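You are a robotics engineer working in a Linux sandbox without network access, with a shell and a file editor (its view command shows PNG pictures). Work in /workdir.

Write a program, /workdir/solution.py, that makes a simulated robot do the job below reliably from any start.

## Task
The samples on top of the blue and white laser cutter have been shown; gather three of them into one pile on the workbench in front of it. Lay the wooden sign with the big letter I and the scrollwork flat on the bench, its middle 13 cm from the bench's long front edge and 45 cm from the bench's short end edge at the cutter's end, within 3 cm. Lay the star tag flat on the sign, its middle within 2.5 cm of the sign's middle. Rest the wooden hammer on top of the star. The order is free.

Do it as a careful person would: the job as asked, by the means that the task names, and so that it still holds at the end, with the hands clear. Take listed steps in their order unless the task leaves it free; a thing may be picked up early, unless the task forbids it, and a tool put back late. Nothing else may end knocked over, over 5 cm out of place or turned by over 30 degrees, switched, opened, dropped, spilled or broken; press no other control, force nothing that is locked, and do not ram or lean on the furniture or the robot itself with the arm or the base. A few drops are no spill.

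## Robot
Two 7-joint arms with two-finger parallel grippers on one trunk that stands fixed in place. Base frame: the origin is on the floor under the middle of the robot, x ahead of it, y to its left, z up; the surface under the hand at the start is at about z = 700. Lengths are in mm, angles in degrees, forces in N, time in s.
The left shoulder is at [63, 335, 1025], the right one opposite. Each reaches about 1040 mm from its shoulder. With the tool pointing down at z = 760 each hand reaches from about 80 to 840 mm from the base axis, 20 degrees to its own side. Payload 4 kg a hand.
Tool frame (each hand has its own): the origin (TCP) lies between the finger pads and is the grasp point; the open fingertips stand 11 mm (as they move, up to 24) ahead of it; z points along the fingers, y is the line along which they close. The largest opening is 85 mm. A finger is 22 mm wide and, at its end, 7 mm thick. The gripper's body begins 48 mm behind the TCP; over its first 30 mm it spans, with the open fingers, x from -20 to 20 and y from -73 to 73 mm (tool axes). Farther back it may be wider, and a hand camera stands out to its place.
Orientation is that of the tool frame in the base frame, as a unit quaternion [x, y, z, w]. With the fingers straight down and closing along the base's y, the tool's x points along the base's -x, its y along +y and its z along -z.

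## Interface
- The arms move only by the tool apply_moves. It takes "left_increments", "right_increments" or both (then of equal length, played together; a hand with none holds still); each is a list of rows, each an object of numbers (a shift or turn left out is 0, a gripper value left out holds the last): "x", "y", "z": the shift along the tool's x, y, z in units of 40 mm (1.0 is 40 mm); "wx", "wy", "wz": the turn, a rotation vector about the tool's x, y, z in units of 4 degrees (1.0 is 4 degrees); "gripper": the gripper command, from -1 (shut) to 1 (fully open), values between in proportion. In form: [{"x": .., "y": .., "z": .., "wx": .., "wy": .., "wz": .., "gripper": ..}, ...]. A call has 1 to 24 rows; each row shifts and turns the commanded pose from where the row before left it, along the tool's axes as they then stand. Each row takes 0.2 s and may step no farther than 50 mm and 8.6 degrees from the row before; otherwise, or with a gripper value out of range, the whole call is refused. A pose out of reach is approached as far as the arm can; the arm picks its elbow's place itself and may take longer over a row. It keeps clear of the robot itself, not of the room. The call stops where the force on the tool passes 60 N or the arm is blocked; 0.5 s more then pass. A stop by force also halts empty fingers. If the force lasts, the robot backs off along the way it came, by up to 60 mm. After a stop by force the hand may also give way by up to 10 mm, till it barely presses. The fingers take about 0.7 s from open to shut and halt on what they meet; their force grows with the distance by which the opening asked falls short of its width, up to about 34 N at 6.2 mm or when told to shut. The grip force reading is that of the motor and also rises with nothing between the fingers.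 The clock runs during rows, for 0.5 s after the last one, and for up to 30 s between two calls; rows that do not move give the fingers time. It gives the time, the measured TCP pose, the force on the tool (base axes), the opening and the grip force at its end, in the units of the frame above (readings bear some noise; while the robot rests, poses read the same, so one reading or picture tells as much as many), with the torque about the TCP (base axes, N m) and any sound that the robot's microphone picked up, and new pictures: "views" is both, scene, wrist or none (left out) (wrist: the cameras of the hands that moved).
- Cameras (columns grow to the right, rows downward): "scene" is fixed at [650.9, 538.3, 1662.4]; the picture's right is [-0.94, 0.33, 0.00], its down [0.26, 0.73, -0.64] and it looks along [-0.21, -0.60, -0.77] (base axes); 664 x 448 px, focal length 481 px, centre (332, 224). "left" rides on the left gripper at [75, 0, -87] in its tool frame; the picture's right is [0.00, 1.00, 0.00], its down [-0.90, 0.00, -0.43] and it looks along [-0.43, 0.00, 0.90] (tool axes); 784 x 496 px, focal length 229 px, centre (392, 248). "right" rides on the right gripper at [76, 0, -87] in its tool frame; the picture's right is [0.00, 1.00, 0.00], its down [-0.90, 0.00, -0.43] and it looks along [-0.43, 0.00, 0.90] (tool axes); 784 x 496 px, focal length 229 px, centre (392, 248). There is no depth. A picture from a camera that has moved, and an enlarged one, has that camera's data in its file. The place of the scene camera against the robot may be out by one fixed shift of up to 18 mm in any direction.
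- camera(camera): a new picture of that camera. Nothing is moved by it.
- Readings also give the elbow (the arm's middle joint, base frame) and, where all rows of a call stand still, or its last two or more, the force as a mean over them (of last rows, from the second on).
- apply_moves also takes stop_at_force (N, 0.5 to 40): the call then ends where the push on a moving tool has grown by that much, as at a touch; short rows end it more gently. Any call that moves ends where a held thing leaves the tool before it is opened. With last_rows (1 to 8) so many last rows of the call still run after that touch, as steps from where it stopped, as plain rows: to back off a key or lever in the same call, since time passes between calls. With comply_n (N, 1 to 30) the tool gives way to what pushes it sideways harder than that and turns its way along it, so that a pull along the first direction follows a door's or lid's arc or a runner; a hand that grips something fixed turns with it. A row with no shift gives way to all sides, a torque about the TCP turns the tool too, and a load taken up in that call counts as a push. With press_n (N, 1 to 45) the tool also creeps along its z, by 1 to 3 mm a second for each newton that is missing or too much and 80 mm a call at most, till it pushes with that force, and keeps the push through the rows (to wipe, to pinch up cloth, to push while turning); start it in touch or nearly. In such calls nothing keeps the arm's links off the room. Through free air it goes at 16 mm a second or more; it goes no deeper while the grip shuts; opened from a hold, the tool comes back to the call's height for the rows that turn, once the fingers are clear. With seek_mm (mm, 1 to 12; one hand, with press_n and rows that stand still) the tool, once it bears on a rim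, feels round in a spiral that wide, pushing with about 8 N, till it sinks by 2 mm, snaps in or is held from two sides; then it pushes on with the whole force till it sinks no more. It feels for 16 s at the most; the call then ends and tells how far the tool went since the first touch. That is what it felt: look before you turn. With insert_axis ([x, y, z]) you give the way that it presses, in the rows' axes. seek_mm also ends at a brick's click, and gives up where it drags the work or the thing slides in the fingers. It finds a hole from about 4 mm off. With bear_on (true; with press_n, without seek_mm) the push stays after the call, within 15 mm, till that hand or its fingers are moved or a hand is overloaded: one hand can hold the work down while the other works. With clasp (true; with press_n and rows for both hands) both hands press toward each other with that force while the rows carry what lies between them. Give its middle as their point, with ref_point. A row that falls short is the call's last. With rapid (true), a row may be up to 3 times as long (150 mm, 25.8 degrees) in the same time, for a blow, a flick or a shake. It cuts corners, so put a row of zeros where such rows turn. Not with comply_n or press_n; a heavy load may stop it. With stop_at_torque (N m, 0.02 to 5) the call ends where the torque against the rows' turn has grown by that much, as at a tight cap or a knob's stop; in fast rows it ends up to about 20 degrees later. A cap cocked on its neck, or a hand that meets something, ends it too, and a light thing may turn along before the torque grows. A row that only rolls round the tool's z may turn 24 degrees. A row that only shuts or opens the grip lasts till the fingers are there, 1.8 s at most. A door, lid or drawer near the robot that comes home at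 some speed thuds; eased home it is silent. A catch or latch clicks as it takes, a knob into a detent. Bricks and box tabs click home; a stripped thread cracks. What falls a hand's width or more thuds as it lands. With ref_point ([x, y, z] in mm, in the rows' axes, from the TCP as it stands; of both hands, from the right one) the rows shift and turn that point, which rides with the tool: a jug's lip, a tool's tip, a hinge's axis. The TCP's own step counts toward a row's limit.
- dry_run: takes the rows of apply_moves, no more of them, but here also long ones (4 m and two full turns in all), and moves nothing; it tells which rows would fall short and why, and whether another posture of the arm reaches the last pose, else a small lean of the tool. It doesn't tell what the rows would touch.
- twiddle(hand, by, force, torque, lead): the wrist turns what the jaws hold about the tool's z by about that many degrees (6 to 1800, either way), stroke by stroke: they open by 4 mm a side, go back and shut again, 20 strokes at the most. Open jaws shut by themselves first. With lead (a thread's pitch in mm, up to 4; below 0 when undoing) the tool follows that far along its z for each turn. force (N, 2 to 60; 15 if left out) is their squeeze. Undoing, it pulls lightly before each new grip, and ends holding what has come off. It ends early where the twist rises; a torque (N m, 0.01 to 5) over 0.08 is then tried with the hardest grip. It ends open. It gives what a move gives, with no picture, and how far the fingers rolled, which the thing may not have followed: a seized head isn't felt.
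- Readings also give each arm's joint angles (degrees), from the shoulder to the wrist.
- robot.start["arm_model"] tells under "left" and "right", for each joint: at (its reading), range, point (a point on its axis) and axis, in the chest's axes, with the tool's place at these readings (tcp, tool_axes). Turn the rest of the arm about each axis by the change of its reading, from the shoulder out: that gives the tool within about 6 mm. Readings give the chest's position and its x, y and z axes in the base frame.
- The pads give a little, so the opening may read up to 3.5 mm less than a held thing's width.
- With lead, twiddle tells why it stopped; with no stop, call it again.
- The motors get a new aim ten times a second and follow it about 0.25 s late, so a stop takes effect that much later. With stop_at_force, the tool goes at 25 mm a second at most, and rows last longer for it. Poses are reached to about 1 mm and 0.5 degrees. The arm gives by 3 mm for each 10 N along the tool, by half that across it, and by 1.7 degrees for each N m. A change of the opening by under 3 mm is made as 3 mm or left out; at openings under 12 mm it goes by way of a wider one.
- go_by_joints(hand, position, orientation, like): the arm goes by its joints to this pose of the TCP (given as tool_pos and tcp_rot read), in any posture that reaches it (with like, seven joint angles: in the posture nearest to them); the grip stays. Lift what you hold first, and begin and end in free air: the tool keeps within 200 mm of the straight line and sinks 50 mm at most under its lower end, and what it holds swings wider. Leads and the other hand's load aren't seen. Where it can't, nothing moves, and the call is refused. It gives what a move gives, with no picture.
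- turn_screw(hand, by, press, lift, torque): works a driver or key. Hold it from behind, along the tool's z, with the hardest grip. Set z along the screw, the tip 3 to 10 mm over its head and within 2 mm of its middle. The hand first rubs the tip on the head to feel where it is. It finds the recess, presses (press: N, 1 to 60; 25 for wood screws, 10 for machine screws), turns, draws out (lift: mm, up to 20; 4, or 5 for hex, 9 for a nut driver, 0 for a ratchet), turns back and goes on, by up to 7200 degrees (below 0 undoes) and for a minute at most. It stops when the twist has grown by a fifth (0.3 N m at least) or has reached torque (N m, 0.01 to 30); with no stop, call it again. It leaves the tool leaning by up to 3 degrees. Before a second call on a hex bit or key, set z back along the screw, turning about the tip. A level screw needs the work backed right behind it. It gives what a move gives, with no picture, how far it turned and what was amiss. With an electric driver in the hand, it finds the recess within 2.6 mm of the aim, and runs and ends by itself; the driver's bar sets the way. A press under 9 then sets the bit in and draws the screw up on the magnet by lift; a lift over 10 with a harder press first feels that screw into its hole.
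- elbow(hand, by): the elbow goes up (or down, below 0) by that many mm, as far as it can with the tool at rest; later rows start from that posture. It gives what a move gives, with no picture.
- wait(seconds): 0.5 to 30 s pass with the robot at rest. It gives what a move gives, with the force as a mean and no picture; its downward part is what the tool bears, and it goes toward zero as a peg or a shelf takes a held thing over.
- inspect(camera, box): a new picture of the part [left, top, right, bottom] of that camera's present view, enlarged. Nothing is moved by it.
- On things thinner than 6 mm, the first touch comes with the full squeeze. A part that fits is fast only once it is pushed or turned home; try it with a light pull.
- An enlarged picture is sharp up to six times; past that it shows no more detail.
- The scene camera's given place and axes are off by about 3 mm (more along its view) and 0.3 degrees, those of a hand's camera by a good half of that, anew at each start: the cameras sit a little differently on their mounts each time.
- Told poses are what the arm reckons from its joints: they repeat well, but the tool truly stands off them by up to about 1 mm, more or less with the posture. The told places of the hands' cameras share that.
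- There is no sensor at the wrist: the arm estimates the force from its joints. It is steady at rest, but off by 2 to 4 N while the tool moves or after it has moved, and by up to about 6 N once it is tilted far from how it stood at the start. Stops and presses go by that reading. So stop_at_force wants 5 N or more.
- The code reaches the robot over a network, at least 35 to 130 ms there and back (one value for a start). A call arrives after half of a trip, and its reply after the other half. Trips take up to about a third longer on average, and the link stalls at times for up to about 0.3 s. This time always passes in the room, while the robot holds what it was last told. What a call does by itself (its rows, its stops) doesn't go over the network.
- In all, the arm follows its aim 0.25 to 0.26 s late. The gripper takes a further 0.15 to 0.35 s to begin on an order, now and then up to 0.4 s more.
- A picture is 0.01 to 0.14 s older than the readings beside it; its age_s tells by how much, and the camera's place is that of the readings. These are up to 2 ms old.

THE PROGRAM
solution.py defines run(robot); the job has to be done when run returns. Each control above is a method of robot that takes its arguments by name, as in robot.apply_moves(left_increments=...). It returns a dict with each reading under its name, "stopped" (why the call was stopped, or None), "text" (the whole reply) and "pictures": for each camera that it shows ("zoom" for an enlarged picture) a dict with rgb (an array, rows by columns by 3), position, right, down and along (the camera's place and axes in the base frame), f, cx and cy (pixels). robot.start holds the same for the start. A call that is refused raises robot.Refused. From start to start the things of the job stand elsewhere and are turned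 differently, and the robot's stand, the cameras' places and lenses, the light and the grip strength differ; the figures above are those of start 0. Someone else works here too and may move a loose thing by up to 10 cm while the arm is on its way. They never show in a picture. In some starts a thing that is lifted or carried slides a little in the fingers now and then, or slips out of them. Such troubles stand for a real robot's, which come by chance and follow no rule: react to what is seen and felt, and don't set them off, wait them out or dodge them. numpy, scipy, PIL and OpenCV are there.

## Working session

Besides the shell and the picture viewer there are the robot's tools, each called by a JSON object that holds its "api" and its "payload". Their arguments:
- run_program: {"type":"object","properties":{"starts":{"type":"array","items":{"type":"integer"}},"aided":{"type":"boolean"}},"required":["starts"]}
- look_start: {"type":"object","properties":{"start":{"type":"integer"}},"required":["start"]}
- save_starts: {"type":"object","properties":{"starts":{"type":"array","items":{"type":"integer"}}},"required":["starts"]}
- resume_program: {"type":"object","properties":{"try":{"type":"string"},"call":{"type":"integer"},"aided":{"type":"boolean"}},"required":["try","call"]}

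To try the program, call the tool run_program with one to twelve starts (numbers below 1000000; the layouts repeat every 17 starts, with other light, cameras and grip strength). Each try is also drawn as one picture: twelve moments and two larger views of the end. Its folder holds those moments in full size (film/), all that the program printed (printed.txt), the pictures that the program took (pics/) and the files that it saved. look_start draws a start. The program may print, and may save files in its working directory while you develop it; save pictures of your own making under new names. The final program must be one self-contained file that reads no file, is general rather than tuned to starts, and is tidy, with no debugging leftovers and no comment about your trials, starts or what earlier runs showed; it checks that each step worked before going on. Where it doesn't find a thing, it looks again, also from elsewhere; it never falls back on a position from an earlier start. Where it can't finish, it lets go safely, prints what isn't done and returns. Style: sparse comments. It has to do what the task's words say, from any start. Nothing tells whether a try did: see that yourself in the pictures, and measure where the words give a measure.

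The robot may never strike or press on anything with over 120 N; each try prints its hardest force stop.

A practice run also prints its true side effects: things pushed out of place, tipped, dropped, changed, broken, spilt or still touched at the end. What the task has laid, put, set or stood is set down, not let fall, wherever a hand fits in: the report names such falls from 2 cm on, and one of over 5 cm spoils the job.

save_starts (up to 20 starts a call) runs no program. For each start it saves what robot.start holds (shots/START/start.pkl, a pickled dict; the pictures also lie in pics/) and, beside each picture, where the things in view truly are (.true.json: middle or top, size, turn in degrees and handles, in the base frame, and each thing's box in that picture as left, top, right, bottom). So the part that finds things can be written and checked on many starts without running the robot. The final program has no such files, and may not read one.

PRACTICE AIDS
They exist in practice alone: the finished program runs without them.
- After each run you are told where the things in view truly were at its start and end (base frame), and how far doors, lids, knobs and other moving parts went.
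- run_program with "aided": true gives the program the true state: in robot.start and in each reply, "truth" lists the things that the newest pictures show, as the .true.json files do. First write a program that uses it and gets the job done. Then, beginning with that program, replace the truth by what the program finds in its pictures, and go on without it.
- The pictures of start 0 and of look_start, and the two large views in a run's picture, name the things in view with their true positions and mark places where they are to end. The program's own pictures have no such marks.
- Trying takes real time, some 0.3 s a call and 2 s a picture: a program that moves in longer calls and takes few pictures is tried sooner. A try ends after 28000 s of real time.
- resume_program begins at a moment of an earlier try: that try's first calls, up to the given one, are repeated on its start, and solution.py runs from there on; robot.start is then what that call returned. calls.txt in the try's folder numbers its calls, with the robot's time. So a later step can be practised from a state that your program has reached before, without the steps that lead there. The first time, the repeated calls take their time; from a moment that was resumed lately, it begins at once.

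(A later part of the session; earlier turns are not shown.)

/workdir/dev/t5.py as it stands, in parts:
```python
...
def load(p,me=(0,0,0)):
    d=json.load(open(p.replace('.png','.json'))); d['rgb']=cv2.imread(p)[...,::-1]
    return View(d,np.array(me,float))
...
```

```bash
cd /workdir && cat dev/act.py
```

```text
# ---------------------------------------------------------------- hands

OPEN = 85.0
SHOULDERS = {"left": np.array([63.0, 335.0, 1025.0]), "right": np.array([63.0, -335.0, 1025.0])}
CAMERA_IN_TOOL = np.array([75.0, 0.0, -87.0])
UPPER_ARM, FOREARM, WRIST_TO_TCP = 421.0, 314.0, 310.0
ELBOW_UP = [-25, 25, 0, 70, 0, 85, 25]
ROBOT_FRONT, ROBOT_PLATE_TOP = 185.0, 890.0
# Balls that enclose the hand: middle in the tool frame, and radius.
HAND_HULL = np.array([(0, 45, 0, 15), (0, -45, 0, 15), (0, 50, -63, 30), (0, -50, -63, 30),
                      (75, 0, -87, 45), (0, 0, -170, 60), (0, 0, -310, 75)])


@dataclass(frozen=True)
class Pose:
    """The camera's side faces yaw; the fingers point down, by lean toward yaw and by roll to its left."""
    tcp: np.ndarray
    yaw: float
    lean: float = 0.0
    roll: float = 0.0

    @cached_property
    def axes(self):
        return Rotation.from_euler("ZYX", (self.yaw, -self.lean, 180 + self.roll), degrees=True).as_matrix()

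    @property
    def wrist(self):
        return self.tcp - WRIST_TO_TCP * self.axes[:, 2]

    @property
    def hull(self):
        return self.tcp + HAND_HULL[:, :3] @ self.axes.T

    def shifted(self, shift):
        return replace(self, tcp=self.tcp + shift)

    def raised(self, rise):
        return self.shifted(rise * UP)

    def no_lower_than(self, z):
        return self.raised(max(0.0, z - self.tcp[2]))


def tip_length(opening):
    return np.sqrt(57 ** 2 - (opening / 2 - 5.5) ** 2) - 32.3


def tip_depth(pose, opening):
    """How far below the TCP the lowest corner of the fingertips is."""
    x, y, z = np.abs(pose.axes[2])
    return 11 * x + (opening / 2 + 7) * y + tip_length(opening) * z


class Hand:
    def __init__(self, robot, side):
        self.robot, self.side, self.reply = robot, side, robot.start
        self.shoulder = SHOULDERS[side]
        self.rest = Pose(np.array([515.0, np.sign(self.shoulder[1]) * 545, 1080.0]), 0.0)
        error, quality = mount_error(robot.start["pictures"][side], self.pose.tcp, self.pose.axes)
        self.mount_error = error * (quality > 0.6)

    def reading(self, name):
        return np.asarray(self.reply[f"{self.side}_{name}"], float)

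    @property
    def pose(self):
        yaw, pitch, roll = Rotation.from_quat(self.reading("tcp_rot")).as_euler("ZYX", degrees=True)
        return Pose(self.reading("tool_pos"), yaw, -pitch, wrap(roll - 180))

    @property
    def view(self):
        return View(self.reply["pictures"][self.side], self.mount_error)

    def twist(self, pose):
        return wrap(pose.yaw - azimuth(pose.wrist - self.shoulder))

    def unwound_yaw(self, pose):
        """The yaw, counted so that the wrist never turns through its limit."""
        return azimuth(pose.wrist - self.shoulder) + self.twist(pose)

    @property
    def contorted(self):
        joints = self.reading("joint angles")
        return abs(joints[0]) > 110 or abs(joints[2]) > 60

    def is_at(self, pose, within=6):
        turn = Rotation.from_matrix(self.pose.axes.T @ pose.axes).magnitude()
        return np.linalg.norm(self.pose.tcp - pose.tcp) < within and np.degrees(turn) < 3

    def waypoints(self, path, step=35, turn=6.5):
        states = [np.array([*p.tcp, self.unwound_yaw(p), p.lean, p.roll]) for p in [self.pose, *path]]
        poses = []
        for a, b in zip(states, states[1:]):
            count = max(np.linalg.norm(b[:3] - a[:3]) / step, np.linalg.norm(b[3:] - a[3:]) / turn)
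            if count > 1e-3:
                poses += [Pose(s[:3], *s[3:]) for s in np.linspace(a, b, int(count) + 2)[1:]]
        return poses or [path[-1]]

    def rows(self, poses):
        rows = []
        for p, q in zip([self.pose, *poses], poses):
            shift = p.axes.T @ (q.tcp - p.tcp) / 40
            spin = Rotation.from_matrix(p.axes.T @ q.axes).as_rotvec(degrees=True) / 4
            rows.append(dict(zip(("x", "y", "z", "wx", "wy", "wz"), map(float, (*shift, *spin)))))
        return rows

    def play(self, rows, **options):
        self.reply = self.robot.apply_moves(**{f"{self.side}_increments": rows}, **options)
        return not self.reply["stopped"]

    def move(self, *path, step=35, turn=6.5, **options):
        """Go through the poses; False if the hand was stopped or keeps falling short."""
        poses = self.waypoints(path, step, turn)
        for first in range(0, len(poses), 24):
            part = poses[first:first + 24]
            end = part[-1]
            for _ in range(5):
                if not self.play(self.rows(part), **options):
                    return False
                if self.is_at(end):
                    break
                part = self.waypoints([end], step, turn)[:24]
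            else:
                return False
        return True

    def touch_down(self, pose):
        """Feel downward for a support; True if the hand ends at about this pose."""
        for force in (5, 7, 9):
            touched = not self.move(pose.raised(-10), step=2, stop_at_force=force)
            if not touched or self.pose.tcp[2] < pose.tcp[2] + 6:
                break
        return self.is_at(pose, 13)

    def swing_to_rest(self):
        """Go to the resting place by the joints, which leaves the elbow up."""
        orientation = Rotation.from_matrix(self.rest.axes).as_quat()
        with suppress(self.robot.Refused):
            self.reply = self.robot.go_by_joints(hand=self.side, position=self.rest.tcp.tolist(),
                                                 orientation=orientation.tolist(), like=ELBOW_UP)

    def can_follow(self, path):
        rows = self.rows(self.waypoints(path, 400, 50))
        try:
            reply = self.robot.dry_run(**{f"{self.side}_increments": rows[:24]})
        except self.robot.Refused:
            return False
        return "fall short" not in reply["text"]

    def set_jaws(self, opening):
        self.play([{"gripper": opening / OPEN * 2 - 1}])

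    def holds(self, grip):
        return abs(self.reading("gripper_width") - grip.width) < grip.leeway and self.reading("grasp_force") > 3

    def photograph(self, pose):
        """Settle on the pose and take a picture there."""
        self.play(self.rows(self.waypoints([pose])[:1]) + [{}], views="wrist")
        return self.view


# ---------------------------------------------------------------- grips

@dataclass(frozen=True)
class Grip:
    point: tuple    # middle of the fingertips on the thing
    turn: float     # the hand's yaw against the thing's
    width: float
    leeway: float
    opening: float
    squeeze: float  # the opening asked for when holding
    rise: float     # from touching the ground to where the jaws close
    leans: tuple    # the best first
    rolls: tuple = (0,)
    cost: float = 0.0
    hover: float = 12.0  # how high it is carried over its support, allowing for its sag


ROLLS = (0, 6, -6, 12, -12)
GRIPS = {
    # Beside the long stem of the I, between the scrolls and the serif.
    SIGN: [Grip((57, 0.8), 0, 27, 5, 40, 20, -2, (15, 20, 25, 30, 35, 40, 45)),
           Grip((41.5, 0.8), 180, 27, 5, 40, 20, -2, (20, 25, 30), cost=2),
           Grip((57, 0.8), 180, 27, 5, 40, 20, -2, (-10, -15), cost=3)],
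    # Across the two notches behind a tip.
    STAR: [Grip(tuple(-10.5 * heading(turn)[:2]), turn, 80.5, 3.5, OPEN, 74, -2, (30, 25, 35), hover=19)
           for turn in range(0, 360, 72)],
    # The handle at the balance point, or else its end or the head.
    HAMMER: [Grip((25, 0), turn, 23, 5, 50, 0, 5, (0, 10, 20, 30), ROLLS, hover=17) for turn in (0, 180)]
    + [Grip((-60, 0), 0, 23, 5, 50, 0, 5, (10, 20, 30, 40), ROLLS, cost=6, hover=34)]
    + [Grip((81, 30), turn, 23, 6, 50, 0, 5, (10, 20, 30, 40), cost=5, hover=25) for turn in (90, 270)],
}


def grasp_pose(seen, grip, lean, roll=0.0):
    """Where the open fingertips touch the ground beside the thing."""
    pose = Pose(seen.place_of((*grip.point, 0)), azimuth(seen.axes @ heading(grip.turn)), lean, roll)
    tcp = pose.tcp - tip_length(grip.width) * pose.axes[:, 2]
    ground = pose.tcp[2] - seen.shape.thickness
    return replace(pose, tcp=at_height(tcp, ground + tip_depth(pose, grip.opening)))


def footing_cost(seen, grip):
    """Fingertips must not come down on a red control, and had better not on another sample."""
    forward = seen.axes @ heading(grip.turn)
    tips = [seen.place_of((*grip.point, 0)) - 9 * forward + side * (grip.opening / 2 + 5) * np.cross(UP, forward)
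            for side in (1, -1)]
    grid = plane_grid(np.min(tips, axis=0) - 35, np.max(tips, axis=0) + 35, seen.middle[2], 2.5)
    distance = np.min([np.linalg.norm(grid - tip, axis=2) for tip in tips], axis=0)
    colours, beside = seen.view.colours(grid), seen.view.shows(grid) & (seen.gap_to(grid) > 3)
    red, green, blue = np.moveaxis(colours, 2, 0)
    control = beside & (red > 100) & (red > 2.2 * green) & (green < 1.5 * blue + 10)
    nearness = 1 - distance[control].min(initial=35) / 35
    return 20 * nearness ** 2 + 4 * (beside & like(colours, seen.colour))[distance < 6].mean()


def free_side(seen):
    """The direction away from the samples that lie against this one."""
    grid = plane_grid(seen.middle - 120, seen.middle + 120, seen.middle[2], 3.0)
    gap, offset = seen.gap_to(grid), grid - seen.middle
    crowd = like(seen.view.colours(grid), seen.colour) & seen.view.shows(grid) & (gap > 5) & (gap < 25)
    push = -(offset[crowd] / (np.linalg.norm(offset[crowd], axis=1) * gap[crowd])[:, None]).sum(0)
    return push / max(np.linalg.norm(push), 1.0)


@dataclass
class Plan:
    hand: Hand
    grip: Grip
    lean: float
    roll: float
    target: Sighting
    beside: np.ndarray  # from the target to where the thing is brought down

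    def pick_pose(self, seen):
        return grasp_pose(seen, self.grip, self.lean, self.roll)

    def check_pose(self, seen):
        """Just over the grasp, set back so that the camera sees half of the thing."""
        pose = self.pick_pose(seen)
        forward = heading(pose.yaw)
        pose = pose.shifted(-forward * max(0.0, (pose.tcp - seen.middle) @ forward + 20))
        return pose.raised(28 + seen.shape.thickness)

    @property
    def place_pose(self):
        return grasp_pose(self.target, self.grip, self.lean).raised(self.grip.rise + 2)


# ---------------------------------------------------------------- the job

class Job:
    MAX_STEPS = 30
    SURE, FOUND, RECOGNISED = 0.6, 0.42, 0.35

    def __init__(self, robot):
        self.hands = [Hand(robot, side) for side in SHOULDERS]
        self.active = self.hands[0]
        self.bench, self.top = None, NOMINAL_BENCH_Z + CUTTER_HEIGHT
        self.known, self.lost_at, self.doubted, self.set_down = {}, {}, {}, set()
        self.misses, self.stops = Counter(), 0

    # -- getting about

    @property
    def bench_z(self):
        return self.top - CUTTER_HEIGHT

    def over_cutter(self, point):
        return self.bench.coordinates(point)[0] > self.bench.cutter_front

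    def ground_under(self, point):
        return at_height(point, self.top if self.over_cutter(point) else self.bench_z)

    def in_lane(self, pose):
        """Whether the hand is down between the robot and the cutter."""
        return pose.tcp[2] < self.top + 40 and not self.over_cutter(pose.tcp)

    def room(self, pose):
        """The gap between the hand and the cutter or the robot's stand."""
        balls = pose.hull
        to_cutter = np.maximum(self.bench.cutter_front - self.bench.coordinates(balls)[0], balls[:, 2] - self.top)
        to_robot = np.maximum(balls[:, 0] - ROBOT_FRONT, balls[:, 2] - ROBOT_PLATE_TOP)
        return (np.minimum(to_cutter, to_robot) - HAND_HULL[:, 3]).min()

    def strain(self, hand, pose):
        """How awkward a pose is for an arm; infinite if it is out of reach or too near an obstacle."""
        arm = pose.wrist - hand.shoulder
        reach, twist = np.linalg.norm(arm), abs(hand.twist(pose))
        room = self.room(pose) if pose.tcp[2] < self.top + 40 else np.inf
        if not 290 < reach < 722 or twist > 150 or room < 0:
            return np.inf
        # With the upper arm near upright, the arm tends to swing round into a contorted posture.
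        upright = max(0, FOREARM + 80 - np.linalg.norm(arm - UPPER_ARM * UP))
        return (max(0, reach - 680) / 15 + max(0, 370 - reach) / 20 + upright / 20 + (twist / 120) ** 2
                + max(0, 40 - room) / 20)

    def lane_mouth(self, pose, load=None):
        """The pose over the lane, as far out from the robot as the hand and its load can pass the cutter."""
        depth = (self.bench.coordinates(pose.hull)[0] + HAND_HULL[:, 3]).max()
        if load:
            depth = max(depth, self.bench.coordinates(load.middle)[0] + load.shape.radius)
        return pose.shifted((self.bench.cutter_front - 30 - depth) * self.bench.inward)

    def route(self, hand, pose):
        """The way of an empty hand."""
        ends = hand.pose, pose
        if all(map(self.in_lane, ends)):
            level = max(self.bench_z + 90, *(end.tcp[2] for end in ends))
            direct = [*(end.no_lower_than(level) for end in ends), pose]
            if min(map(self.room, hand.waypoints(direct))) > 5:
                return direct
        above = [self.lane_mouth(replace(end, lean=0.0, roll=0.0)) if self.in_lane(end) else end for end in ends]
        return [*(end.no_lower_than(self.top + 70) for end in above), pose]

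    def travel(self, hand, pose):
        arrived = hand.move(*self.route(hand, pose))
        if hand.reply["stopped"]:
            self.stops += 1
            if self.stops > 2:
                raise Unfinished(f"the {hand.side} arm keeps being stopped: {hand.reply['stopped']}")
        return arrived

    def park(self, hand):
        if hand.is_at(hand.rest) and not hand.contorted:
            return
        if not self.travel(hand, hand.rest) and hand.pose.tcp[2] < self.top + 60:
            raise Unfinished(f"the {hand.side} arm cannot be withdrawn")
        hand.swing_to_rest()

    def choose(self, options):
        """A cheap one of (cost, hand, path, result) that the arm can follow, with the other arm parked."""
        options = [option for option in options if np.isfinite(option[0])]
        options.sort(key=lambda option: option[0] + 1.5 * (option[1] is not self.active))
        for hand in dict.fromkeys(option[1] for option in options):
            for other in self.hands:
                if other is not hand or other.contorted:
                    self.park(other)
            self.active = hand
            own = [option for option in options if option[1] is hand]
            for rank in np.unique(np.geomspace(1, len(own), 20).round().astype(int)):
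                _, _, path, result = own[rank - 1]
                if hand.can_follow(path()):
                    return result
        return None

    # -- looking

    def look(self, spot, distance=250, unlike=None):
        """A picture of the spot from above, if any arm gets there; from another side than the view unlike."""
< truncated lines 353-391 >
...),
                           bare_depth=np.mean([bench.bare_depth for bench in found]))
        return found[0] if found else None

    def covers(self, shape):
        return [self.known[later] for later in PILE[PILE.index(shape) + 1:] if later in self.known]

    def search(self, view, shape):
        """The thing, wherever the picture shows most of it on the cutter or on the bench."""
        found = []
        for level, reach in (self.top, (220, 350)), (self.bench_z, (200, 350)):
            on_top = level == self.top
            depth = self.bench.cutter_front + 180 if on_top else self.bench.cutter_front / 2
            centre = self.bench.point(depth, self.bench.coordinates(view.eye)[1])
            if view.eye[2] > level + 120:
                found.append(detect(view, shape, centre, level, reach, self.covers(shape)))
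        found = [seen for seen in found if seen.quality > self.FOUND and seen.shown > 0.7]
        return max(found, key=lambda seen: seen.quality * seen.shown, default=None)

    def recognise(self, view, expected):
        """The thing, if the picture shows it at or near where it is expected."""
        shape, covers = expected.shape, self.covers(expected.shape)
        same = refine(view, refine(view, expected, covers), covers)
        near = detect(view, shape, expected.middle, expected.base, 30, covers)
        seen = near if near.quality * near.shown > same.quality * same.shown + 0.05 else same
        return seen if seen.quality > self.RECOGNISED and seen.shown > 0.45 else None

    def confirm(self, view, earlier):
        """The thing as a close picture shows it, or None if it does not lie as it was seen earlier."""
        shape, seen = earlier.shape, self.recognise(view, earlier)
        if seen and apart(seen.middle, earlier.middle) < 15:
            turn = seen.yaw - earlier.yaw
            if abs(wrap(turn, shape.period)) < 12:
                return replace(seen, axes=about_z(wrap(turn, shape.period) - turn) @ seen.axes)
        # If it was clearly found there again after the last doubt, the close picture is at fault.
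        again = shape in self.doubted and apart(self.doubted.pop(shape), earlier.middle) < 8
        if again and earlier.quality > self.SURE:
            return earlier
        self.doubted[shape] = earlier.middle
        return None

    def forget(self, shape, place):
        self.known.pop(shape, None)
        self.set_down.discard(shape)
        self.lost_at[shape] = place

    def find(self, shape):
        """Look where the thing last was, then over the cutter's top and the bench, then from other sides."""
        front = self.bench.cutter_front
        spots = [self.ground_under(self.bench.point(depth, FROM_END_EDGE + shift))
                 for depth in (front + 150, front + 270, front / 2) for shift in (0, -250, 250)]
        if shape in self.lost_at:
            last = self.ground_under(self.lost_at.pop(shape))
            spots = [last] + sorted(spots, key=lambda spot: apart(spot, last))
        views = {}
        for distance, (index, spot) in product((260, 330), enumerate(spots)):
            view = views[index] = self.look(spot, distance, views.get(index))
            seen = view and self.search(view, shape)
            if seen:
                self.known[shape] = seen
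                return

    def review(self, spot):
        """Look again at the things near a spot on the bench; those not seen there count as lost."""
        pending = [shape for shape in reversed(PILE)
                   if shape in self.known and apart(self.known[shape].middle, spot) < 120]
        view = None
        for _ in range(3):
            view = pending and self.look(at_height(spot, self.bench_z), 230, view)
            for shape in list(pending) if view else ():
                seen = self.recognise(view, self.known[shape])
                if seen:
                    self.known[shape] = seen
                    pending.remove(shape)
        for shape in pending:
            self.forget(shape, self.known[shape].middle)

    # -- what goes where

    @property
    def goal(self):
        return at_height(self.bench.point(FROM_FRONT_EDGE, FROM_END_EDGE), self.bench_z)

    def in_place(self, shape):
        """Whether the thing and those under it were set down and seen where they belong."""
        pile = PILE[:PILE.index(shape) + 1]
        if not all(part in self.known and part in self.set_down for part in pile):
            return False
        seen = self.known[shape]
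        if shape is SIGN:
            return apart(seen.middle, self.goal) < 17
        if shape is STAR:
            return self.in_place(SIGN) and apart(seen.middle, self.known[SIGN].middle) < 12
        return self.in_place(STAR) and apart(seen.place_of((22, 0, 0)), self.known[STAR].middle) < 25

    def targets(self, shape, aside):
        """The poses in which the thing may be set down, each with a cost."""
        def lying(place, yaw, anchor=(0, 0, 0)):
            axes = about_z(yaw) * (1, np.sign(np.linalg.det(self.known[shape].axes)), 1)
            return Sighting(shape, place + shape.thickness * UP - axes @ anchor, axes)

        def overhang(target):
            depth = self.bench.coordinates(target.place_of(shape.rim))[0]
            return max(0.0, depth.max() + 10 - self.bench.bare_depth)

        yaws = range(0, 360, 12)
        if aside:
            spots = [self.goal + shift * self.bench.along for shift in (230, -230, 340, 450)]
            others = [seen for seen in self.known.values() if seen.shape is not shape]
            return [(lying(spot, yaw), overhang(lying(spot, yaw)) / 5) for spot in spots for yaw in yaws
                    if all(apart(spot, seen.middle) > shape.radius + seen.shape.radius for seen in others)]
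        if shape is SIGN:
            overhangs = [min(overhang(lying(self.goal, yaw)), 10) for yaw in yaws]
            return [(lying(self.goal - over * self.bench.inward, yaw), over / 5) for yaw, over in zip(yaws, overhangs)]
        if shape is STAR:
            return [(lying(at_height(self.known[SIGN].middle, self.bench_z + 3), yaw), 0.0) for yaw in yaws]
        star = self.known[STAR]
        return [(lying(at_height(star.middle, self.bench_z + 6), star.yaw + turn, (15, 0, 0)),
                 abs(wrap(turn - 36, 72)) / 12) for turn in yaws]

    def blocker(self, shape):
        """The uppermost later thing that lies on this one or on the pile's place."""
        mine = self.known[shape]
        for seen in reversed(self.covers(shape)):
            on_it = mine.gap_to(seen.place_of(seen.shape.rim)).min() < 2 and seen.middle[2] > mine.middle[2] - 20
            if not self.over_cutter(seen.middle) and (
                    on_it or apart(seen.middle, self.goal) < seen.shape.radius + SIGN.radius + 10):
                return seen.shape
        return None

    # -- moving a thing

    def descents(self, seen):
        """Where to bring a thing down, each with a cost: beside the pile, so that a slip cannot land on it."""
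        if not self.over_cutter(seen.middle):
            return [(np.zeros(3), 0.0)]
        side = np.copysign(1, self.bench.coordinates(seen.middle)[1] - FROM_END_EDGE)
        clear = seen.shape.radius + (50 if seen.shape is SIGN else SIGN.radius)
        return [(side * share * clear * self.bench.along, cost) for share, cost in ((1, 0.0), (0.65, 2.0), (0, 8.0))]

    def carry_route(self, seen, plan):
        """From the grasp to just over the target, clear of the robot and the cutter and low over the bench."""
        def mid_lane(pose, middle):
            cutter = self.bench.point(self.bench.cutter_front, FROM_END_EDGE)[0]
            x = np.clip(middle[0], ROBOT_FRONT + seen.shape.radius + 45, cutter - seen.shape.radius - 30)
            return pose.shifted((x - middle[0], 0, 0))

        tops = [other.middle[2] for other in self.known.values()
                if other.shape is not seen.shape and not self.over_cutter(other.middle)]
        start, end = plan.pick_pose(seen), plan.place_pose
        low = end.raised(plan.grip.hover + max([plan.target.base, *tops]) - plan.target.base)
        if self.over_cutter(seen.middle):
            lifted = start.raised(50)
            via = self.lane_mouth(end, plan.target).shifted(plan.beside).no_lower_than(lifted.tcp[2])
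        else:
            lifted = start.raised(plan.grip.rise + plan.grip.hover + 2).no_lower_than(low.tcp[2])
            via = mid_lane(lifted, seen.middle)
        return [lifted, via, mid_lane(low, plan.target.middle).shifted(plan.beside), low]

    def plan(self, seen, targets):
        def end_cost(hand, pose, beside):
            return (self.strain(hand, pose) + self.strain(hand, pose.shifted(beside))) / 2

        options = []
        for hand, grip in product(self.hands, GRIPS[seen.shape]):
            fixed = grip.cost + footing_cost(seen, grip) + self.misses[hand, grip]
            for rank, lean in enumerate(grip.leans):
                ends = [(cost + extra + end_cost(hand, grasp_pose(target, grip, lean), beside), target, beside)
                        for (target, cost), (beside, extra) in product(targets, self.descents(seen))]
                for roll in grip.rolls:
                    pick = grasp_pose(seen, grip, lean, roll)
                    start = fixed + 0.6 * rank + abs(roll) / 4 + self.strain(hand, pick.raised(35))
                    for end, target, beside in ends if np.isfinite(start) else ():
                        plan = Plan(hand, grip, lean, roll, target, beside)
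                        cost = start + end + abs(wrap(target.yaw - seen.yaw)) / 200
                        options.append((cost, hand, lambda plan=plan: self.whole_route(seen, plan), plan))
        return self.choose(options)

    def whole_route(self, seen, plan):
        return [*self.route(plan.hand, plan.check_pose(seen)), plan.pick_pose(seen),
                *self.carry_route(seen, plan), plan.place_pose]

    def pick(self, plan, seen):
        """Feel for the ground beside the thing and close the jaws; True if they hold it."""
        hand, grip, pose = plan.hand, plan.grip, plan.pick_pose(seen)
        hand.set_jaws(grip.opening)
        if not hand.move(pose.raised(22 + seen.shape.thickness)):
            return False
        if hand.move(pose.raised(12), stop_at_force=8):
            hand.move(pose.raised(12))
        if not hand.touch_down(pose):
            return False
        hand.move(hand.pose.raised(grip.rise))
        hand.set_jaws(grip.squeeze)
        return hand.holds(grip)

    def carry(self, plan, seen, away):
        """Slide the thing free and take it over its target; False if it did not get there."""
        hand = plan.hand
        freed = hand.pose.shifted(6 * away + UP * max(1, 1 - plan.grip.rise))
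        lifted, *onward = self.carry_route(seen, plan)
        return (hand.move(freed, step=4) and hand.move(lifted.shifted(6 * away), step=10) and hand.holds(plan.grip)
                and hand.move(*onward, step=28) and hand.holds(plan.grip))

    def put_down(self, plan):
        """Lower the thing; True if it has come to rest on its target."""
        hand, pose = plan.hand, plan.place_pose
        hand.move(pose.raised(plan.grip.hover))
        if not hand.touch_down(pose):
            return False
        hand.move(hand.pose.raised(0.8))
        return True

    def let_go(self, hand, grip):
        hand.set_jaws(grip.opening)
        hand.move(hand.pose.raised(30), step=15)
        hand.set_jaws(OPEN)

    def transfer(self, shape, aside):
        """One attempt at moving a thing; what came of it is left in known and set_down."""
        earlier = self.known[shape]
        plan = self.plan(earlier, self.targets(shape, aside))
        if plan is None:
            self.misses[shape] += 1
            if self.misses[shape] > 2:
                raise Unfinished(f"no arm can take the {shape.name} where it lies")
            self.park(self.active)
            self.forget(shape, earlier.middle)
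            return
        hand, pose = plan.hand, plan.check_pose(earlier)
        if not self.travel(hand, pose.raised(30)):
            self.misses[hand, plan.grip] += 1
            self.park(hand)
            return
        seen = hand.move(pose, stop_at_force=12) and self.confirm(hand.photograph(pose), earlier)
        if not seen:
            self.misses[hand, plan.grip] += 0.5
            self.forget(shape, earlier.middle)
            return
        self.set_down.discard(shape)
        if not self.pick(plan, seen):
            self.misses[hand, plan.grip] += 1
            self.let_go(hand, plan.grip)
            self.forget(shape, seen.middle)
            return
        placed = self.carry(plan, seen, free_side(earlier)) and self.put_down(plan)
        if placed:
            self.known[shape] = plan.target
            self.set_down.add(shape)
        else:
            self.forget(shape, hand.pose.tcp)
            if hand.holds(plan.grip):
                self.lower_and_release(hand)
        self.let_go(hand, plan.grip)
        if placed:
            self.review(plan.target.middle)

    def lower_and_release(self, hand):
        """Set whatever the hand holds down where it is."""
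        pose = hand.pose
        if hand.reading("gripper_width") < OPEN - 2 and hand.reading("grasp_force") > 3:
            hand.move(replace(pose, tcp=at_height(pose.tcp, self.bench_z)), step=5, stop_at_force=6)
        hand.set_jaws(min(OPEN, float(hand.reading("gripper_width")) + 15))

    def work(self):
        views = self.measure_room()
        for shape in reversed(PILE):
            found = [seen for seen in (self.search(view, shape) for view in views) if seen]
            if found:
                self.known[shape] = max(found, key=lambda seen: seen.quality * seen.shown)
        for _ in range(self.MAX_STEPS):
            shape = next((shape for shape in PILE if not self.in_place(shape)), None)
            if shape is None:
                return
            for part in reversed(PILE):
                if part in self.lost_at or (part is shape and part not in self.known):
                    self.find(part)
            if shape not in self.known:
                raise Unfinished(f"the {shape.name} was not found")
            blocker = self.blocker(shape)
            self.transfer(blocker or shape, aside=blocker is not None)
        raise Unfinished("too many attempts")

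    def withdraw(self):
        for hand in self.hands:
            if hand.reading("gripper_width") < OPEN - 2:
                self.lower_and_release(hand)
            self.park(hand)


def run(robot):
    job = Job(robot)
    for stage in (job.work, job.withdraw):
        try:
            stage()
        except (Unfinished, robot.Refused) as reason:
            print(f"Stopped: {reason}")
    missing = [shape.name for shape in PILE if not job.in_place(shape)]
    print(f"Not done: {', '.join(missing)} not in place." if missing else "The pile is complete.")
```

```bash
cd /workdir && sed -n 348,395p dev/act.py; cat dev/mk.sh; cat dev/ev.sh; cat dev/t13.py; cat dev/t14.py; ls dev
```

```text
    # -- looking

    def look(self, spot, distance=250, unlike=None):
        """A picture of the spot from above, if any arm gets there; from another side than the view unlike."""
        options = []
        for hand, yaw, lean in product(self.hands, range(-120, 121, 15), (10, 20, 30, 40)):
            pose = Pose(spot, yaw, lean)
            pose = pose.shifted(-pose.axes @ (CAMERA_IN_TOOL + (0, 0, distance)))
            cost = self.strain(hand, pose) + lean / 20 + abs(wrap(yaw - hand.pose.yaw)) / 90
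            if unlike is not None:
                cost += 5 * max(0.0, unlike.axes[:, 0] @ pose.axes[:, 1] - 0.4)
            if pose.tcp[2] > self.ground_under(pose.tcp)[2] + 60:
                options.append((cost, hand, lambda hand=hand, pose=pose: self.route(hand, pose), pose))
        pose = self.choose(options)
        return self.active.photograph(pose) if pose and self.travel(self.active, pose) else None

    def measure_room(self):
        """Find the bench's edges and the cutter's height; gives the pictures taken of the cutter's top."""
        views = [hand.view for hand in self.hands]
        for hand in reversed(self.hands):
            hand.swing_to_rest()
        for x, y, yaw in (400, 300, 0), (420, 150, -90), (400, 350, 90), (450, 450, -45):
            if not self.bench_from(views):
                pose = Pose(np.array([x, y, 1200.0]), yaw, 10)
                self.park(self.hands[1])
                self.travel(self.hands[0], pose)
                views = [self.hands[0].photograph(pose)]
        self.bench = self.bench_from(views)
        if self.bench is None:
            raise Unfinished("the bench's edges were not found")
        middle = at_height(self.bench.point(self.bench.cutter_front + 160, FROM_END_EDGE), self.top)
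        pair = [self.look(middle + shift * self.bench.along, 320) for shift in (-130, 130)]
        if None in pair:
            raise Unfinished("the cutter's top cannot be looked at")
        self.top = surface_height(*pair, middle - (130, 250, 0), middle + (130, 250, 0),
                                  self.top + np.arange(-60, 61, 5)) - 4
        self.bench = self.bench_from(views) or self.bench
        return pair

    def bench_from(self, views):
        found = [bench for bench in (measure_bench(view, self.bench_z) for view in views) if bench]
        if found and apart(found[0].corner, found[-1].corner) < 25:
            return replace(found[0], corner=np.mean([bench.corner for bench in found], axis=0),
                           bare_depth=np.mean([bench.bare_depth for bench in found]))
        return found[0] if found else None

    def covers(self, shape):
cd /workdir; cat dev/see.py dev/act.py dev/wrap.py > solution.py; python3 -c "import solution" && rm -rf __pycache__
for d in "$@"; do echo $d; grep -v -e ' search .*None' -e ' look ' -e options -e swing_to -e ' carry True' -e 'recognise s' -e 'recognise h' -e 'pick True' -e 'put_down True' $d/events.txt | cut -c1-140; done
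# what the close pictures (taken just before each grip) show, per try
import sys, json, glob, numpy as np
sys.path.insert(0,'/workdir'); sys.dont_write_bytecode=True
from multiprocessing import Pool
from PIL import Image
from solution import *
cv2.setNumThreads(1)
def one(d):
    out=[]; calls=[l.split() for l in open(d+'/calls.txt')]
    for p in sorted(glob.glob(d+'/pics/*t.json'))[2:]:
        j=json.load(open(p)); z=j['position'][2]; level=952 if z>1040 else 702
        if z-level>200: continue
        j['rgb']=np.array(Image.open(p[:-4]+'png').convert('RGB')); v=View(j)
        c=v.eye+v.axes[:,2]*(level-z)/v.axes[2,2]
        s=max((detect(v,sh,c,level,70) for sh in PILE),key=lambda s:s.quality*s.shown*(1.3 if s.shape is not SIGN else 1))
        out.append('%s%s(%d,%d)'%(s.shape.name if s.quality>.35 else '?','^' if level>900 else '_',*s.middle[:2]))
    return d,out
if __name__=='__main__':
    for d,o in Pool(2).imap(one,sorted(glob.glob(sys.argv[1]))): print(d[5:],' '.join(o))
import sys, json, glob, re, numpy as np
sys.path.insert(0,'/workdir/dev'); sys.dont_write_bytecode=True
from multiprocessing import Pool
from PIL import Image
from see import *
cv2.setNumThreads(1)
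def view(p):
    j=json.load(open(p[:-3]+'json')); j['rgb']=np.array(Image.open(p).convert('RGB')); return View(j)
def one(p):
    v=view(p); out=[]
    for sh in (HAMMER,):
        for level,x in ((952,800),(702,450)):
            if v.eye[2]<level+120: continue
            s=detect(v,sh,np.array([x,v.eye[1],0]),level,(220,350))
            if s.quality>.33 and s.shown>.6: out.append('%s %s q%.2f/%.2f %s'%(sh.name,s.middle.round(),s.quality,s.shown,s.colour))
    return p,out
if __name__=='__main__':
    ps=[p for p in sorted(glob.glob('runs/033_start77/pics/*t.png')) if int(p.split('/')[-1][:3])>130]
    for p,o in Pool(2).imap(one,ps):
        if o: print(p[-13:],o)
    q={}
    for f in glob.glob('runs/01[6-9]*/events.txt')+glob.glob('runs/0[23]*/events.txt'):
        for m in re.finditer(r'(search|recognise) (?:\w+: )?(\w+) \[\s*([\d.]+)\s+(-?[\d.]+)\s+([\d.]+)\s*\] yaw (-?[\d.]+) f(-?1) q ([\d.]+)/([\d.]+) T \[([\d.]+), (-?[\d.]+)',open(f).read()):
            k,n,x,y,z,yaw,fc,qq,sh,tx,ty=m.groups()
            ok=np.hypot(float(x)-float(tx),float(y)-float(ty))<20
            q.setdefault((n,k,'bench' if float(z)<900 else 'top',bool(ok)),[]).append(float(qq))
    for k in sorted(q): print(k,len(q[k]),np.sort(q[k])[:6],np.median(q[k]))
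act.py
act_before_hover.py
act_v1.py
act_v2.py
act_v3.py
base.py
ev.sh
exp1.py
exp2.py
exp3.py
exp4.py
exp5.py
exp6.py
exp7.py
exp8.py
final_v1.py
final_v2.py
final_v3.py
geo.py
mk.sh
mont.py
prog.py
see.py
see_v1.py
see_v2.py
see_v3.py
sheet.py
t1.py
t10.py
t11.py
t12.py
t13.py
t14.py
t2.py
t3.py
t4.py
t5.py
t6.py
t7.py
t8.py
t9.py
wrap.py
```

```bash
cd /workdir && ls runs/033_start77 runs/033_start77/film; ls runs/033_start77/pics | head -100; cut -c1-170 runs/033_start77/calls.txt | wc -l
```

```text
runs/033_start77:
calls.txt
film
film.png
pics
printed.txt
solution.py

runs/033_start77/film:
00_0s.png
01_27s.png
02_51s.png
03_70s.png
04_95s.png
05_121s.png
06_152s.png
07_191s.png
08_238s.png
09_282s.png
10_351s.png
11_431s.png
000_left.json
000_left.png
000_right.json
000_right.png
000_scene.json
000_scene.png
007_left.json
007_left.png
011_left.json
011_left.png
016_left.json
016_left.png
036_left.json
036_left.png
041_left.json
041_left.png
065_left.json
065_left.png
073_right.json
073_right.png
090_right.json
090_right.png
095_right.json
095_right.png
119_right.json
119_right.png
126_left.json
126_left.png
145_left.json
145_left.png
148_left.json
148_left.png
151_left.json
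151_left.png
155_left.json
155_left.png
158_left.json
158_left.png
162_left.json
162_left.png
165_left.json
165_left.png
169_left.json
169_left.png
172_left.json
172_left.png
179_right.json
179_right.png
182_right.json
182_right.png
187_right.json
187_right.png
190_right.json
190_right.png
194_right.json
194_right.png
197_right.json
197_right.png
200_right.json
200_right.png
204_right.json
204_right.png
207_right.json
207_right.png
210_right.json
210_right.png
231_left.json
231_left.png
234_left.json
234_left.png
237_left.json
237_left.png
252_right.json
252_right.png
255_right.json
255_right.png
259_right.json
259_right.png
262_right.json
262_right.png
265_right.json
265_right.png
273_left.json
273_left.png
276_left.json
276_left.png
281_left.json
281_left.png
284_left.json
284_left.png
287_left.json
287_left.png
295_left.json
295_left.png
300_left.json
300_left.png
320_left.json
320_left.png
281
```

View /workdir/runs/033_start77/film.png

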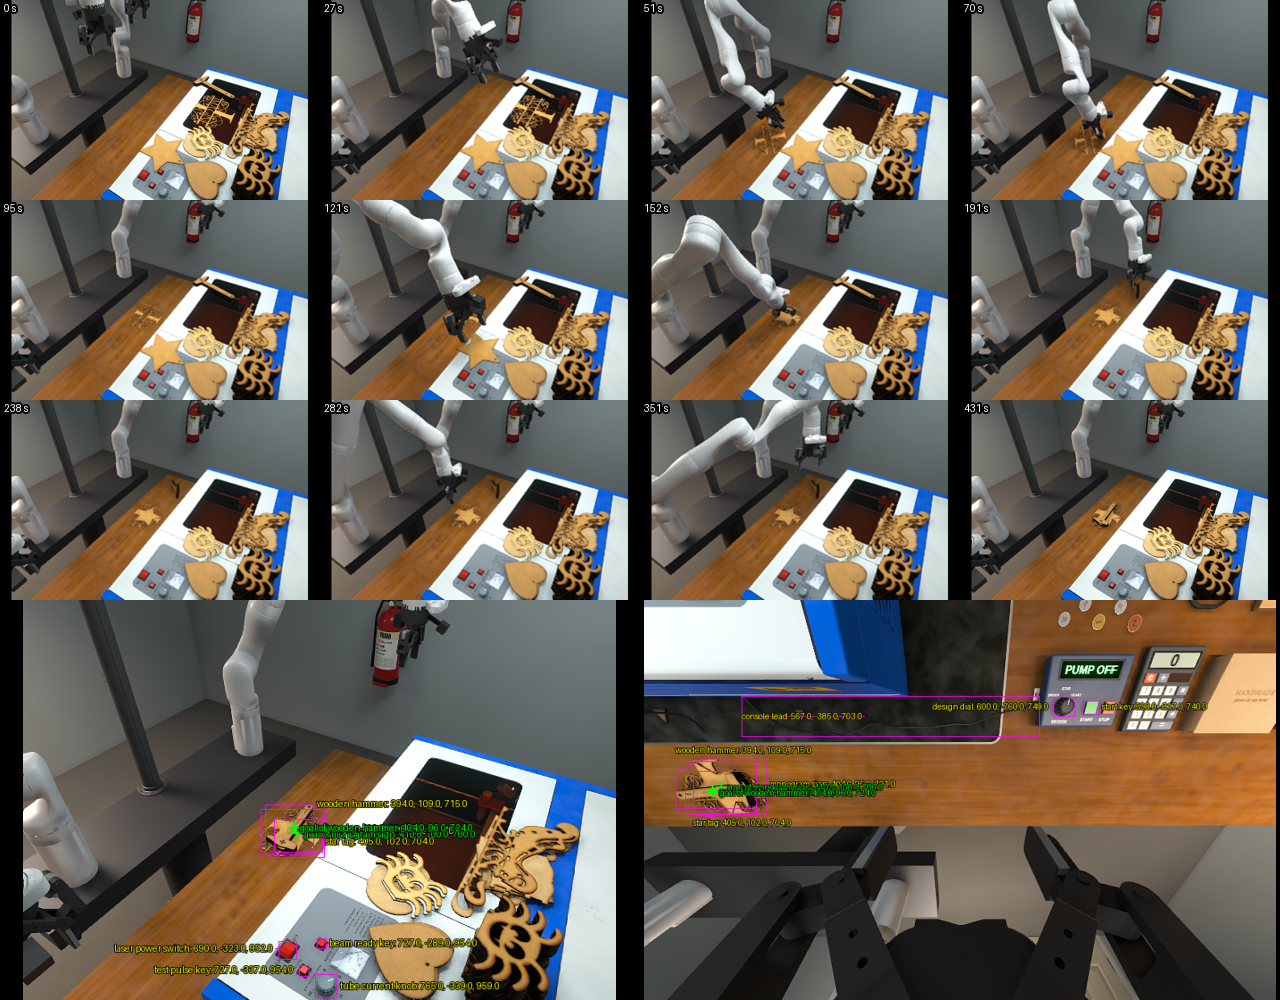

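```bash
cd /workdir && cut -c1-200 runs/033_start77/calls.txt | sed -n 100,281p | cut -c1-110; cat dev/wrap.py; cat dev/mont.py
```

```text
100 166.8 s apply_moves
101 168.6 s apply_moves
102 169.6 s apply_moves
103 171.1 s apply_moves
104 171.8 s apply_moves
105 173.5 s apply_moves
106 174.3 s apply_moves
107 177.0 s apply_moves
108 177.8 s apply_moves
109 179.2 s apply_moves
110 180.2 s apply_moves
111 181.8 s apply_moves
112 184.1 s apply_moves
113 185.4 s apply_moves
114 186.6 s apply_moves
115 187.8 s apply_moves
116 187.9 s dry_run
117 191.3 s apply_moves
118 192.2 s apply_moves
119 192.9 s dry_run
120 195.1 s apply_moves
121 196.1 s apply_moves
122 196.6 s dry_run
123 200.4 s apply_moves
124 201.4 s apply_moves
125 202.5 s dry_run
126 206.3 s apply_moves
127 207.3 s apply_moves
128 207.9 s dry_run
129 210.9 s apply_moves
130 211.9 s apply_moves
131 213.1 s dry_run
132 215.2 s apply_moves
133 216.2 s apply_moves
134 217.3 s dry_run
135 219.3 s apply_moves
136 220.2 s apply_moves
137 221.3 s dry_run
138 225.4 s apply_moves
139 226.4 s apply_moves
140 227.0 s dry_run
141 230.0 s apply_moves
142 231.0 s apply_moves
143 236.8 s apply_moves
144 238.0 s go_by_joints
145 238.1 s dry_run
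146 243.6 s apply_moves
147 245.5 s apply_moves
148 247.2 s apply_moves
149 247.4 s dry_run
150 250.2 s apply_moves
151 251.2 s apply_moves
152 251.9 s dry_run
153 254.7 s apply_moves
154 257.2 s apply_moves
155 258.2 s apply_moves
156 258.4 s dry_run
157 261.5 s apply_moves
158 262.5 s apply_moves
159 263.2 s dry_run
160 266.0 s apply_moves
161 266.9 s apply_moves
162 267.5 s dry_run
163 271.3 s apply_moves
164 272.2 s apply_moves
165 273.3 s dry_run
166 275.4 s apply_moves
167 277.1 s apply_moves
168 278.1 s dry_run
169 282.3 s apply_moves
170 283.3 s apply_moves
171 283.9 s dry_run
172 286.8 s apply_moves
173 287.8 s apply_moves
174 288.9 s dry_run
175 291.0 s apply_moves
176 292.0 s apply_moves
177 293.1 s dry_run
178 293.1 s dry_run
179 293.2 s dry_run
180 293.3 s dry_run
181 293.4 s dry_run
182 293.5 s dry_run
183 293.5 s dry_run
184 293.6 s dry_run
185 293.7 s dry_run
186 293.8 s dry_run
187 293.9 s dry_run
188 293.9 s dry_run
189 294.0 s dry_run
190 294.1 s dry_run
191 294.2 s dry_run
192 299.1 s apply_moves
193 299.9 s go_by_joints
194 300.0 s dry_run
195 303.8 s apply_moves
196 304.8 s apply_moves
197 305.4 s dry_run
198 309.1 s apply_moves
199 310.1 s apply_moves
200 311.0 s dry_run
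201 312.3 s apply_moves
202 313.3 s apply_moves
203 314.5 s dry_run
204 314.6 s dry_run
205 314.7 s dry_run
206 314.8 s dry_run
207 314.8 s dry_run
208 314.9 s dry_run
209 315.0 s dry_run
210 315.1 s dry_run
211 315.1 s dry_run
212 318.3 s apply_moves
213 319.8 s go_by_joints
214 319.9 s dry_run
215 323.4 s apply_moves
216 324.4 s apply_moves
217 325.0 s dry_run
218 327.8 s apply_moves
219 328.8 s apply_moves
220 329.4 s dry_run
221 332.2 s apply_moves
222 333.1 s apply_moves
223 334.2 s dry_run
224 336.1 s apply_moves
225 337.1 s apply_moves
226 338.2 s dry_run
227 346.9 s apply_moves
228 347.9 s apply_moves
229 350.6 s apply_moves
230 355.5 s apply_moves
231 356.5 s apply_moves
232 360.2 s go_by_joints
233 360.3 s dry_run
234 363.2 s apply_moves
235 364.2 s apply_moves
236 365.1 s dry_run
237 366.7 s apply_moves
238 367.6 s apply_moves
239 368.9 s dry_run
240 373.0 s apply_moves
241 374.8 s apply_moves
242 375.7 s apply_moves
243 376.0 s dry_run
244 377.9 s apply_moves
245 378.9 s apply_moves
246 379.5 s dry_run
247 381.0 s apply_moves
248 382.0 s apply_moves
249 382.8 s dry_run
250 384.8 s apply_moves
251 385.5 s apply_moves
252 386.3 s apply_moves
253 388.3 s apply_moves
254 388.4 s dry_run
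255 391.1 s apply_moves
256 392.1 s apply_moves
257 393.0 s dry_run
258 395.3 s apply_moves
259 397.1 s apply_moves
260 398.1 s apply_moves
261 399.6 s apply_moves
262 400.5 s apply_moves
263 402.2 s apply_moves
264 402.9 s apply_moves
265 405.3 s apply_moves
266 406.1 s apply_moves
267 408.0 s apply_moves
268 409.0 s apply_moves
269 410.1 s apply_moves
270 413.1 s apply_moves
271 413.9 s apply_moves
272 417.3 s apply_moves
273 418.0 s apply_moves
274 419.4 s apply_moves
275 420.6 s apply_moves
276 422.0 s apply_moves
277 422.1 s dry_run
278 423.9 s apply_moves
279 424.8 s apply_moves
280 430.0 s apply_moves
281 430.9 s go_by_joints


# ================================================================ practice logging (not part of the program)
import json as _json, traceback as _tb
_S = dict(n=0, truth={}, t=0, log=[])
class _Proxy:
    def __init__(s, r):
        s._r = r; s.start = r.start; s.Refused = r.Refused; s._note('start', {}, r.start)
    def _note(s, name, k, rep):
        tr = rep.get('truth')
        if tr:
            for t in (tr['things'] if isinstance(tr, dict) else tr):
                for key in ('sign', 'star', 'hammer'):
                    if t['name'] in ('monogram sign', 'star tag', 'wooden hammer') and key in t['name']: _S['truth'][key] = (t['centre'], t['yaw'], t['tilt'], _S['n'])
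        _S['t'] = rep.get('t', _S['t'])
        if rep.get('pictures'): _S['log'].append(dict(n=_S['n'], cams=list(rep['pictures']), truth=dict(_S['truth'])))
        if name in ('apply_moves','go_by_joints','elbow'):
            h = 'left' if 'left_increments' in k or k.get('hand') == 'left' else 'right'
            _S.setdefault('tr', []).append('%d %.1f %s p%s q%s w%.1f g%.1f F%s %s' % (_S['n'], rep['t'], h[0], rep[h+'_tool_pos'], np.round(rep[h+'_joint angles']).astype(int), rep[h+'_gripper_width'], rep[h+'_grasp_force'], rep[h+'_wrist_force'], (rep['stopped'] or '')[:90]))
        if rep.get('stopped') and 'stop_at_force' not in k: _p('  STOP', rep['stopped'][:150])
        if name == 'dry_run' and 'fall short' in rep['text']: _p('  dry:', rep['text'][:160].replace('\n', ' '))
    def __getattr__(s, name):
        f = getattr(s._r, name)
        def g(**k):
            _S['n'] += 1
            try: rep = f(**k)
            except s.Refused as e:
                _p('  REFUSED', name, str(e)[:200]); raise
            s._note(name, k, rep); return rep
        return g
_OUT = []
def _p(*a): _OUT.append(' '.join(map(str, ('%3d %5.1f' % (_S['n'], _S['t']), *a))))
def _d(s):
    if not s: return 'None'
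    o = '%s %s yaw %.1f f%d q %.2f/%.2f' % (s.shape.name, s.middle.round(1), s.yaw, np.sign(np.linalg.det(s.axes)), s.quality, s.shown)
    t = _S['truth'].get(s.shape.name)
    return o + (' T %s %s %s' % t[:3] if t and t[3] == _S['n'] else '')
def _hs(h): return 'p %s w %.1f g %.1f F %s' % (h.pose.tcp.round(1), h.reading('gripper_width'), h.reading('grasp_force'), h.reading('wrist_force'))
_ORIG = {}
def _hook(cls, name, show):
    f = _ORIG[name] = getattr(cls, name)
    def g(*a, **k):
        r = f(*a, **k); _p(name, show(r, *a, **k)); return r
    setattr(cls, name, g)
_hook(Job, 'measure_room', lambda r, j: 'top %.1f goal %s front %.0f bare %.0f mounts %s' % (j.top, j.goal.round(1), j.bench.cutter_front, j.bench.bare_depth, [h.mount_error.round(1) for h in j.hands]))
_hook(Job, 'look', lambda r, j, spot, *a, **k: '%s %s yaw %.0f lean %.0f' % (spot.round(), j.active.side, j.active.pose.yaw, j.active.pose.lean))
_hook(Job, 'search', lambda r, j, v, s: s.name + ': ' + _d(r))
_hook(Job, 'recognise', lambda r, j, v, e: _d(r) + (' d %s' % (r.middle - e.middle).round(1) if r else ' ' + e.shape.name))
_hook(Job, 'plan', lambda r, j, s, t: r and '%s %s turn %d lean %d roll %d pickyaw %.0f placeyaw %.0f target %s by %.0f' % (s.shape.name, r.hand.side, r.grip.turn, r.lean, r.roll, r.pick_pose(s).yaw, r.place_pose.yaw, r.target.middle.round(1), r.beside[1]))
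_hook(Job, 'pick', lambda r, j, p, s: '%s %s off %s' % (r, _hs(p.hand), (p.hand.pose.tcp - p.pick_pose(s).tcp).round(1)))
_hook(Job, 'carry', lambda r, j, p, *a: '%s %s' % (r, _hs(p.hand)))
_hook(Job, 'put_down', lambda r, j, p: '%s %s off %s' % (r, _hs(p.hand), (p.hand.pose.tcp - p.place_pose.tcp).round(1)))
_hook(Hand, 'swing_to_rest', lambda r, h: '%s q %s' % (h.side, h.reading('joint angles').round()))
np.set_printoptions(suppress=True)
_choose = Job.choose
def _ch(j, options):
    best = {}
    for o in options:
        if o[0] < best.get(o[1].side, (1e9,))[0]: best[o[1].side] = o
    _p('  options', [(k, round(float(o[0]), 1), (o[3].grip.turn, o[3].lean) if isinstance(o[3], Plan) else (o[3].yaw, o[3].lean)) for k, o in best.items()])
    return _choose(j, options)
Job.choose = _ch
_run = run
def run(robot):
    try: _run(_Proxy(robot))
    except Exception: print('CRASH', _tb.format_exc()[-500:])
    _json.dump(_S['log'], open('log.json', 'w')); open('events.txt', 'w').write('\n'.join(_OUT) + '\n'); open('trace.txt', 'w').write('\n'.join(_S.get('tr', [])))
import cv2, numpy as np, json, pickle
ims=[]
for s in range(17):
    im=cv2.imread(f'shots/{s}/pics/000_scene.png')
    cv2.putText(im,str(s),(600,40),0,1,(0,255,0),2)
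    ims.append(im)
    st=pickle.load(open(f'shots/{s}/start.pkl','rb'))
    T={}
    for c in ('scene','left','right'):
        for t in json.load(open(f'shots/{s}/pics/000_{c}.true.json'))['things']:
            T[t['name']+(str(t.get('foot_top_z')) if 'spider' in t['name'] else '')]=t
    print('---',s,st['left_tool_pos'],st['right_tool_pos'],st['chest position'],st['pictures']['scene']['position'],st['pictures']['scene']['f'],st['pictures']['left']['f'],st['pictures']['right']['f'],im.shape, st['pictures']['left']['rgb'].shape)
    for n,t in T.items():
        print('  ',n,t.get('centre',t.get('top')),t.get('size'),t.get('yaw'),t.get('tilt'))
ims.append(np.zeros_like(ims[0]))
ims=[cv2.resize(i,(664,448)) for i in ims]
for k in range(3):
    cv2.imwrite(f'view/m{k}.png',np.vstack([np.hstack(ims[k*6:k*6+3]),np.hstack(ims[k*6+3:k*6+6])]))
```

```bash
cd /workdir && cat > dev/t15.py <<'E'
import sys,glob,cv2,json,numpy as np
ps=[p for p in sorted(glob.glob('runs/033_start77/pics/*t.png')) if int(p.split('/')[-1][:3])>=126]
ims=[]
for p in ps:
    im=cv2.resize(cv2.imread(p),(392,248),interpolation=cv2.INTER_AREA); j=json.load(open(p[:-3]+'json'))
    cv2.putText(im,p.split('/')[-1][:-4]+' '+str(np.round(j['position']).astype(int)),(3,240),0,.45,(0,255,0),1); ims.append(im)
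while len(ims)%20: ims.append(np.zeros_like(ims[0]))
for k in range(len(ims)//20):
    cv2.imwrite(f'view/e{k}.png',np.vstack([np.hstack(ims[k*20+r*4:k*20+r*4+4]) for r in range(5)]))
E
python3 dev/t15.py; ls view/e*.png
```

```text
view/e0.png
view/e1.png
```

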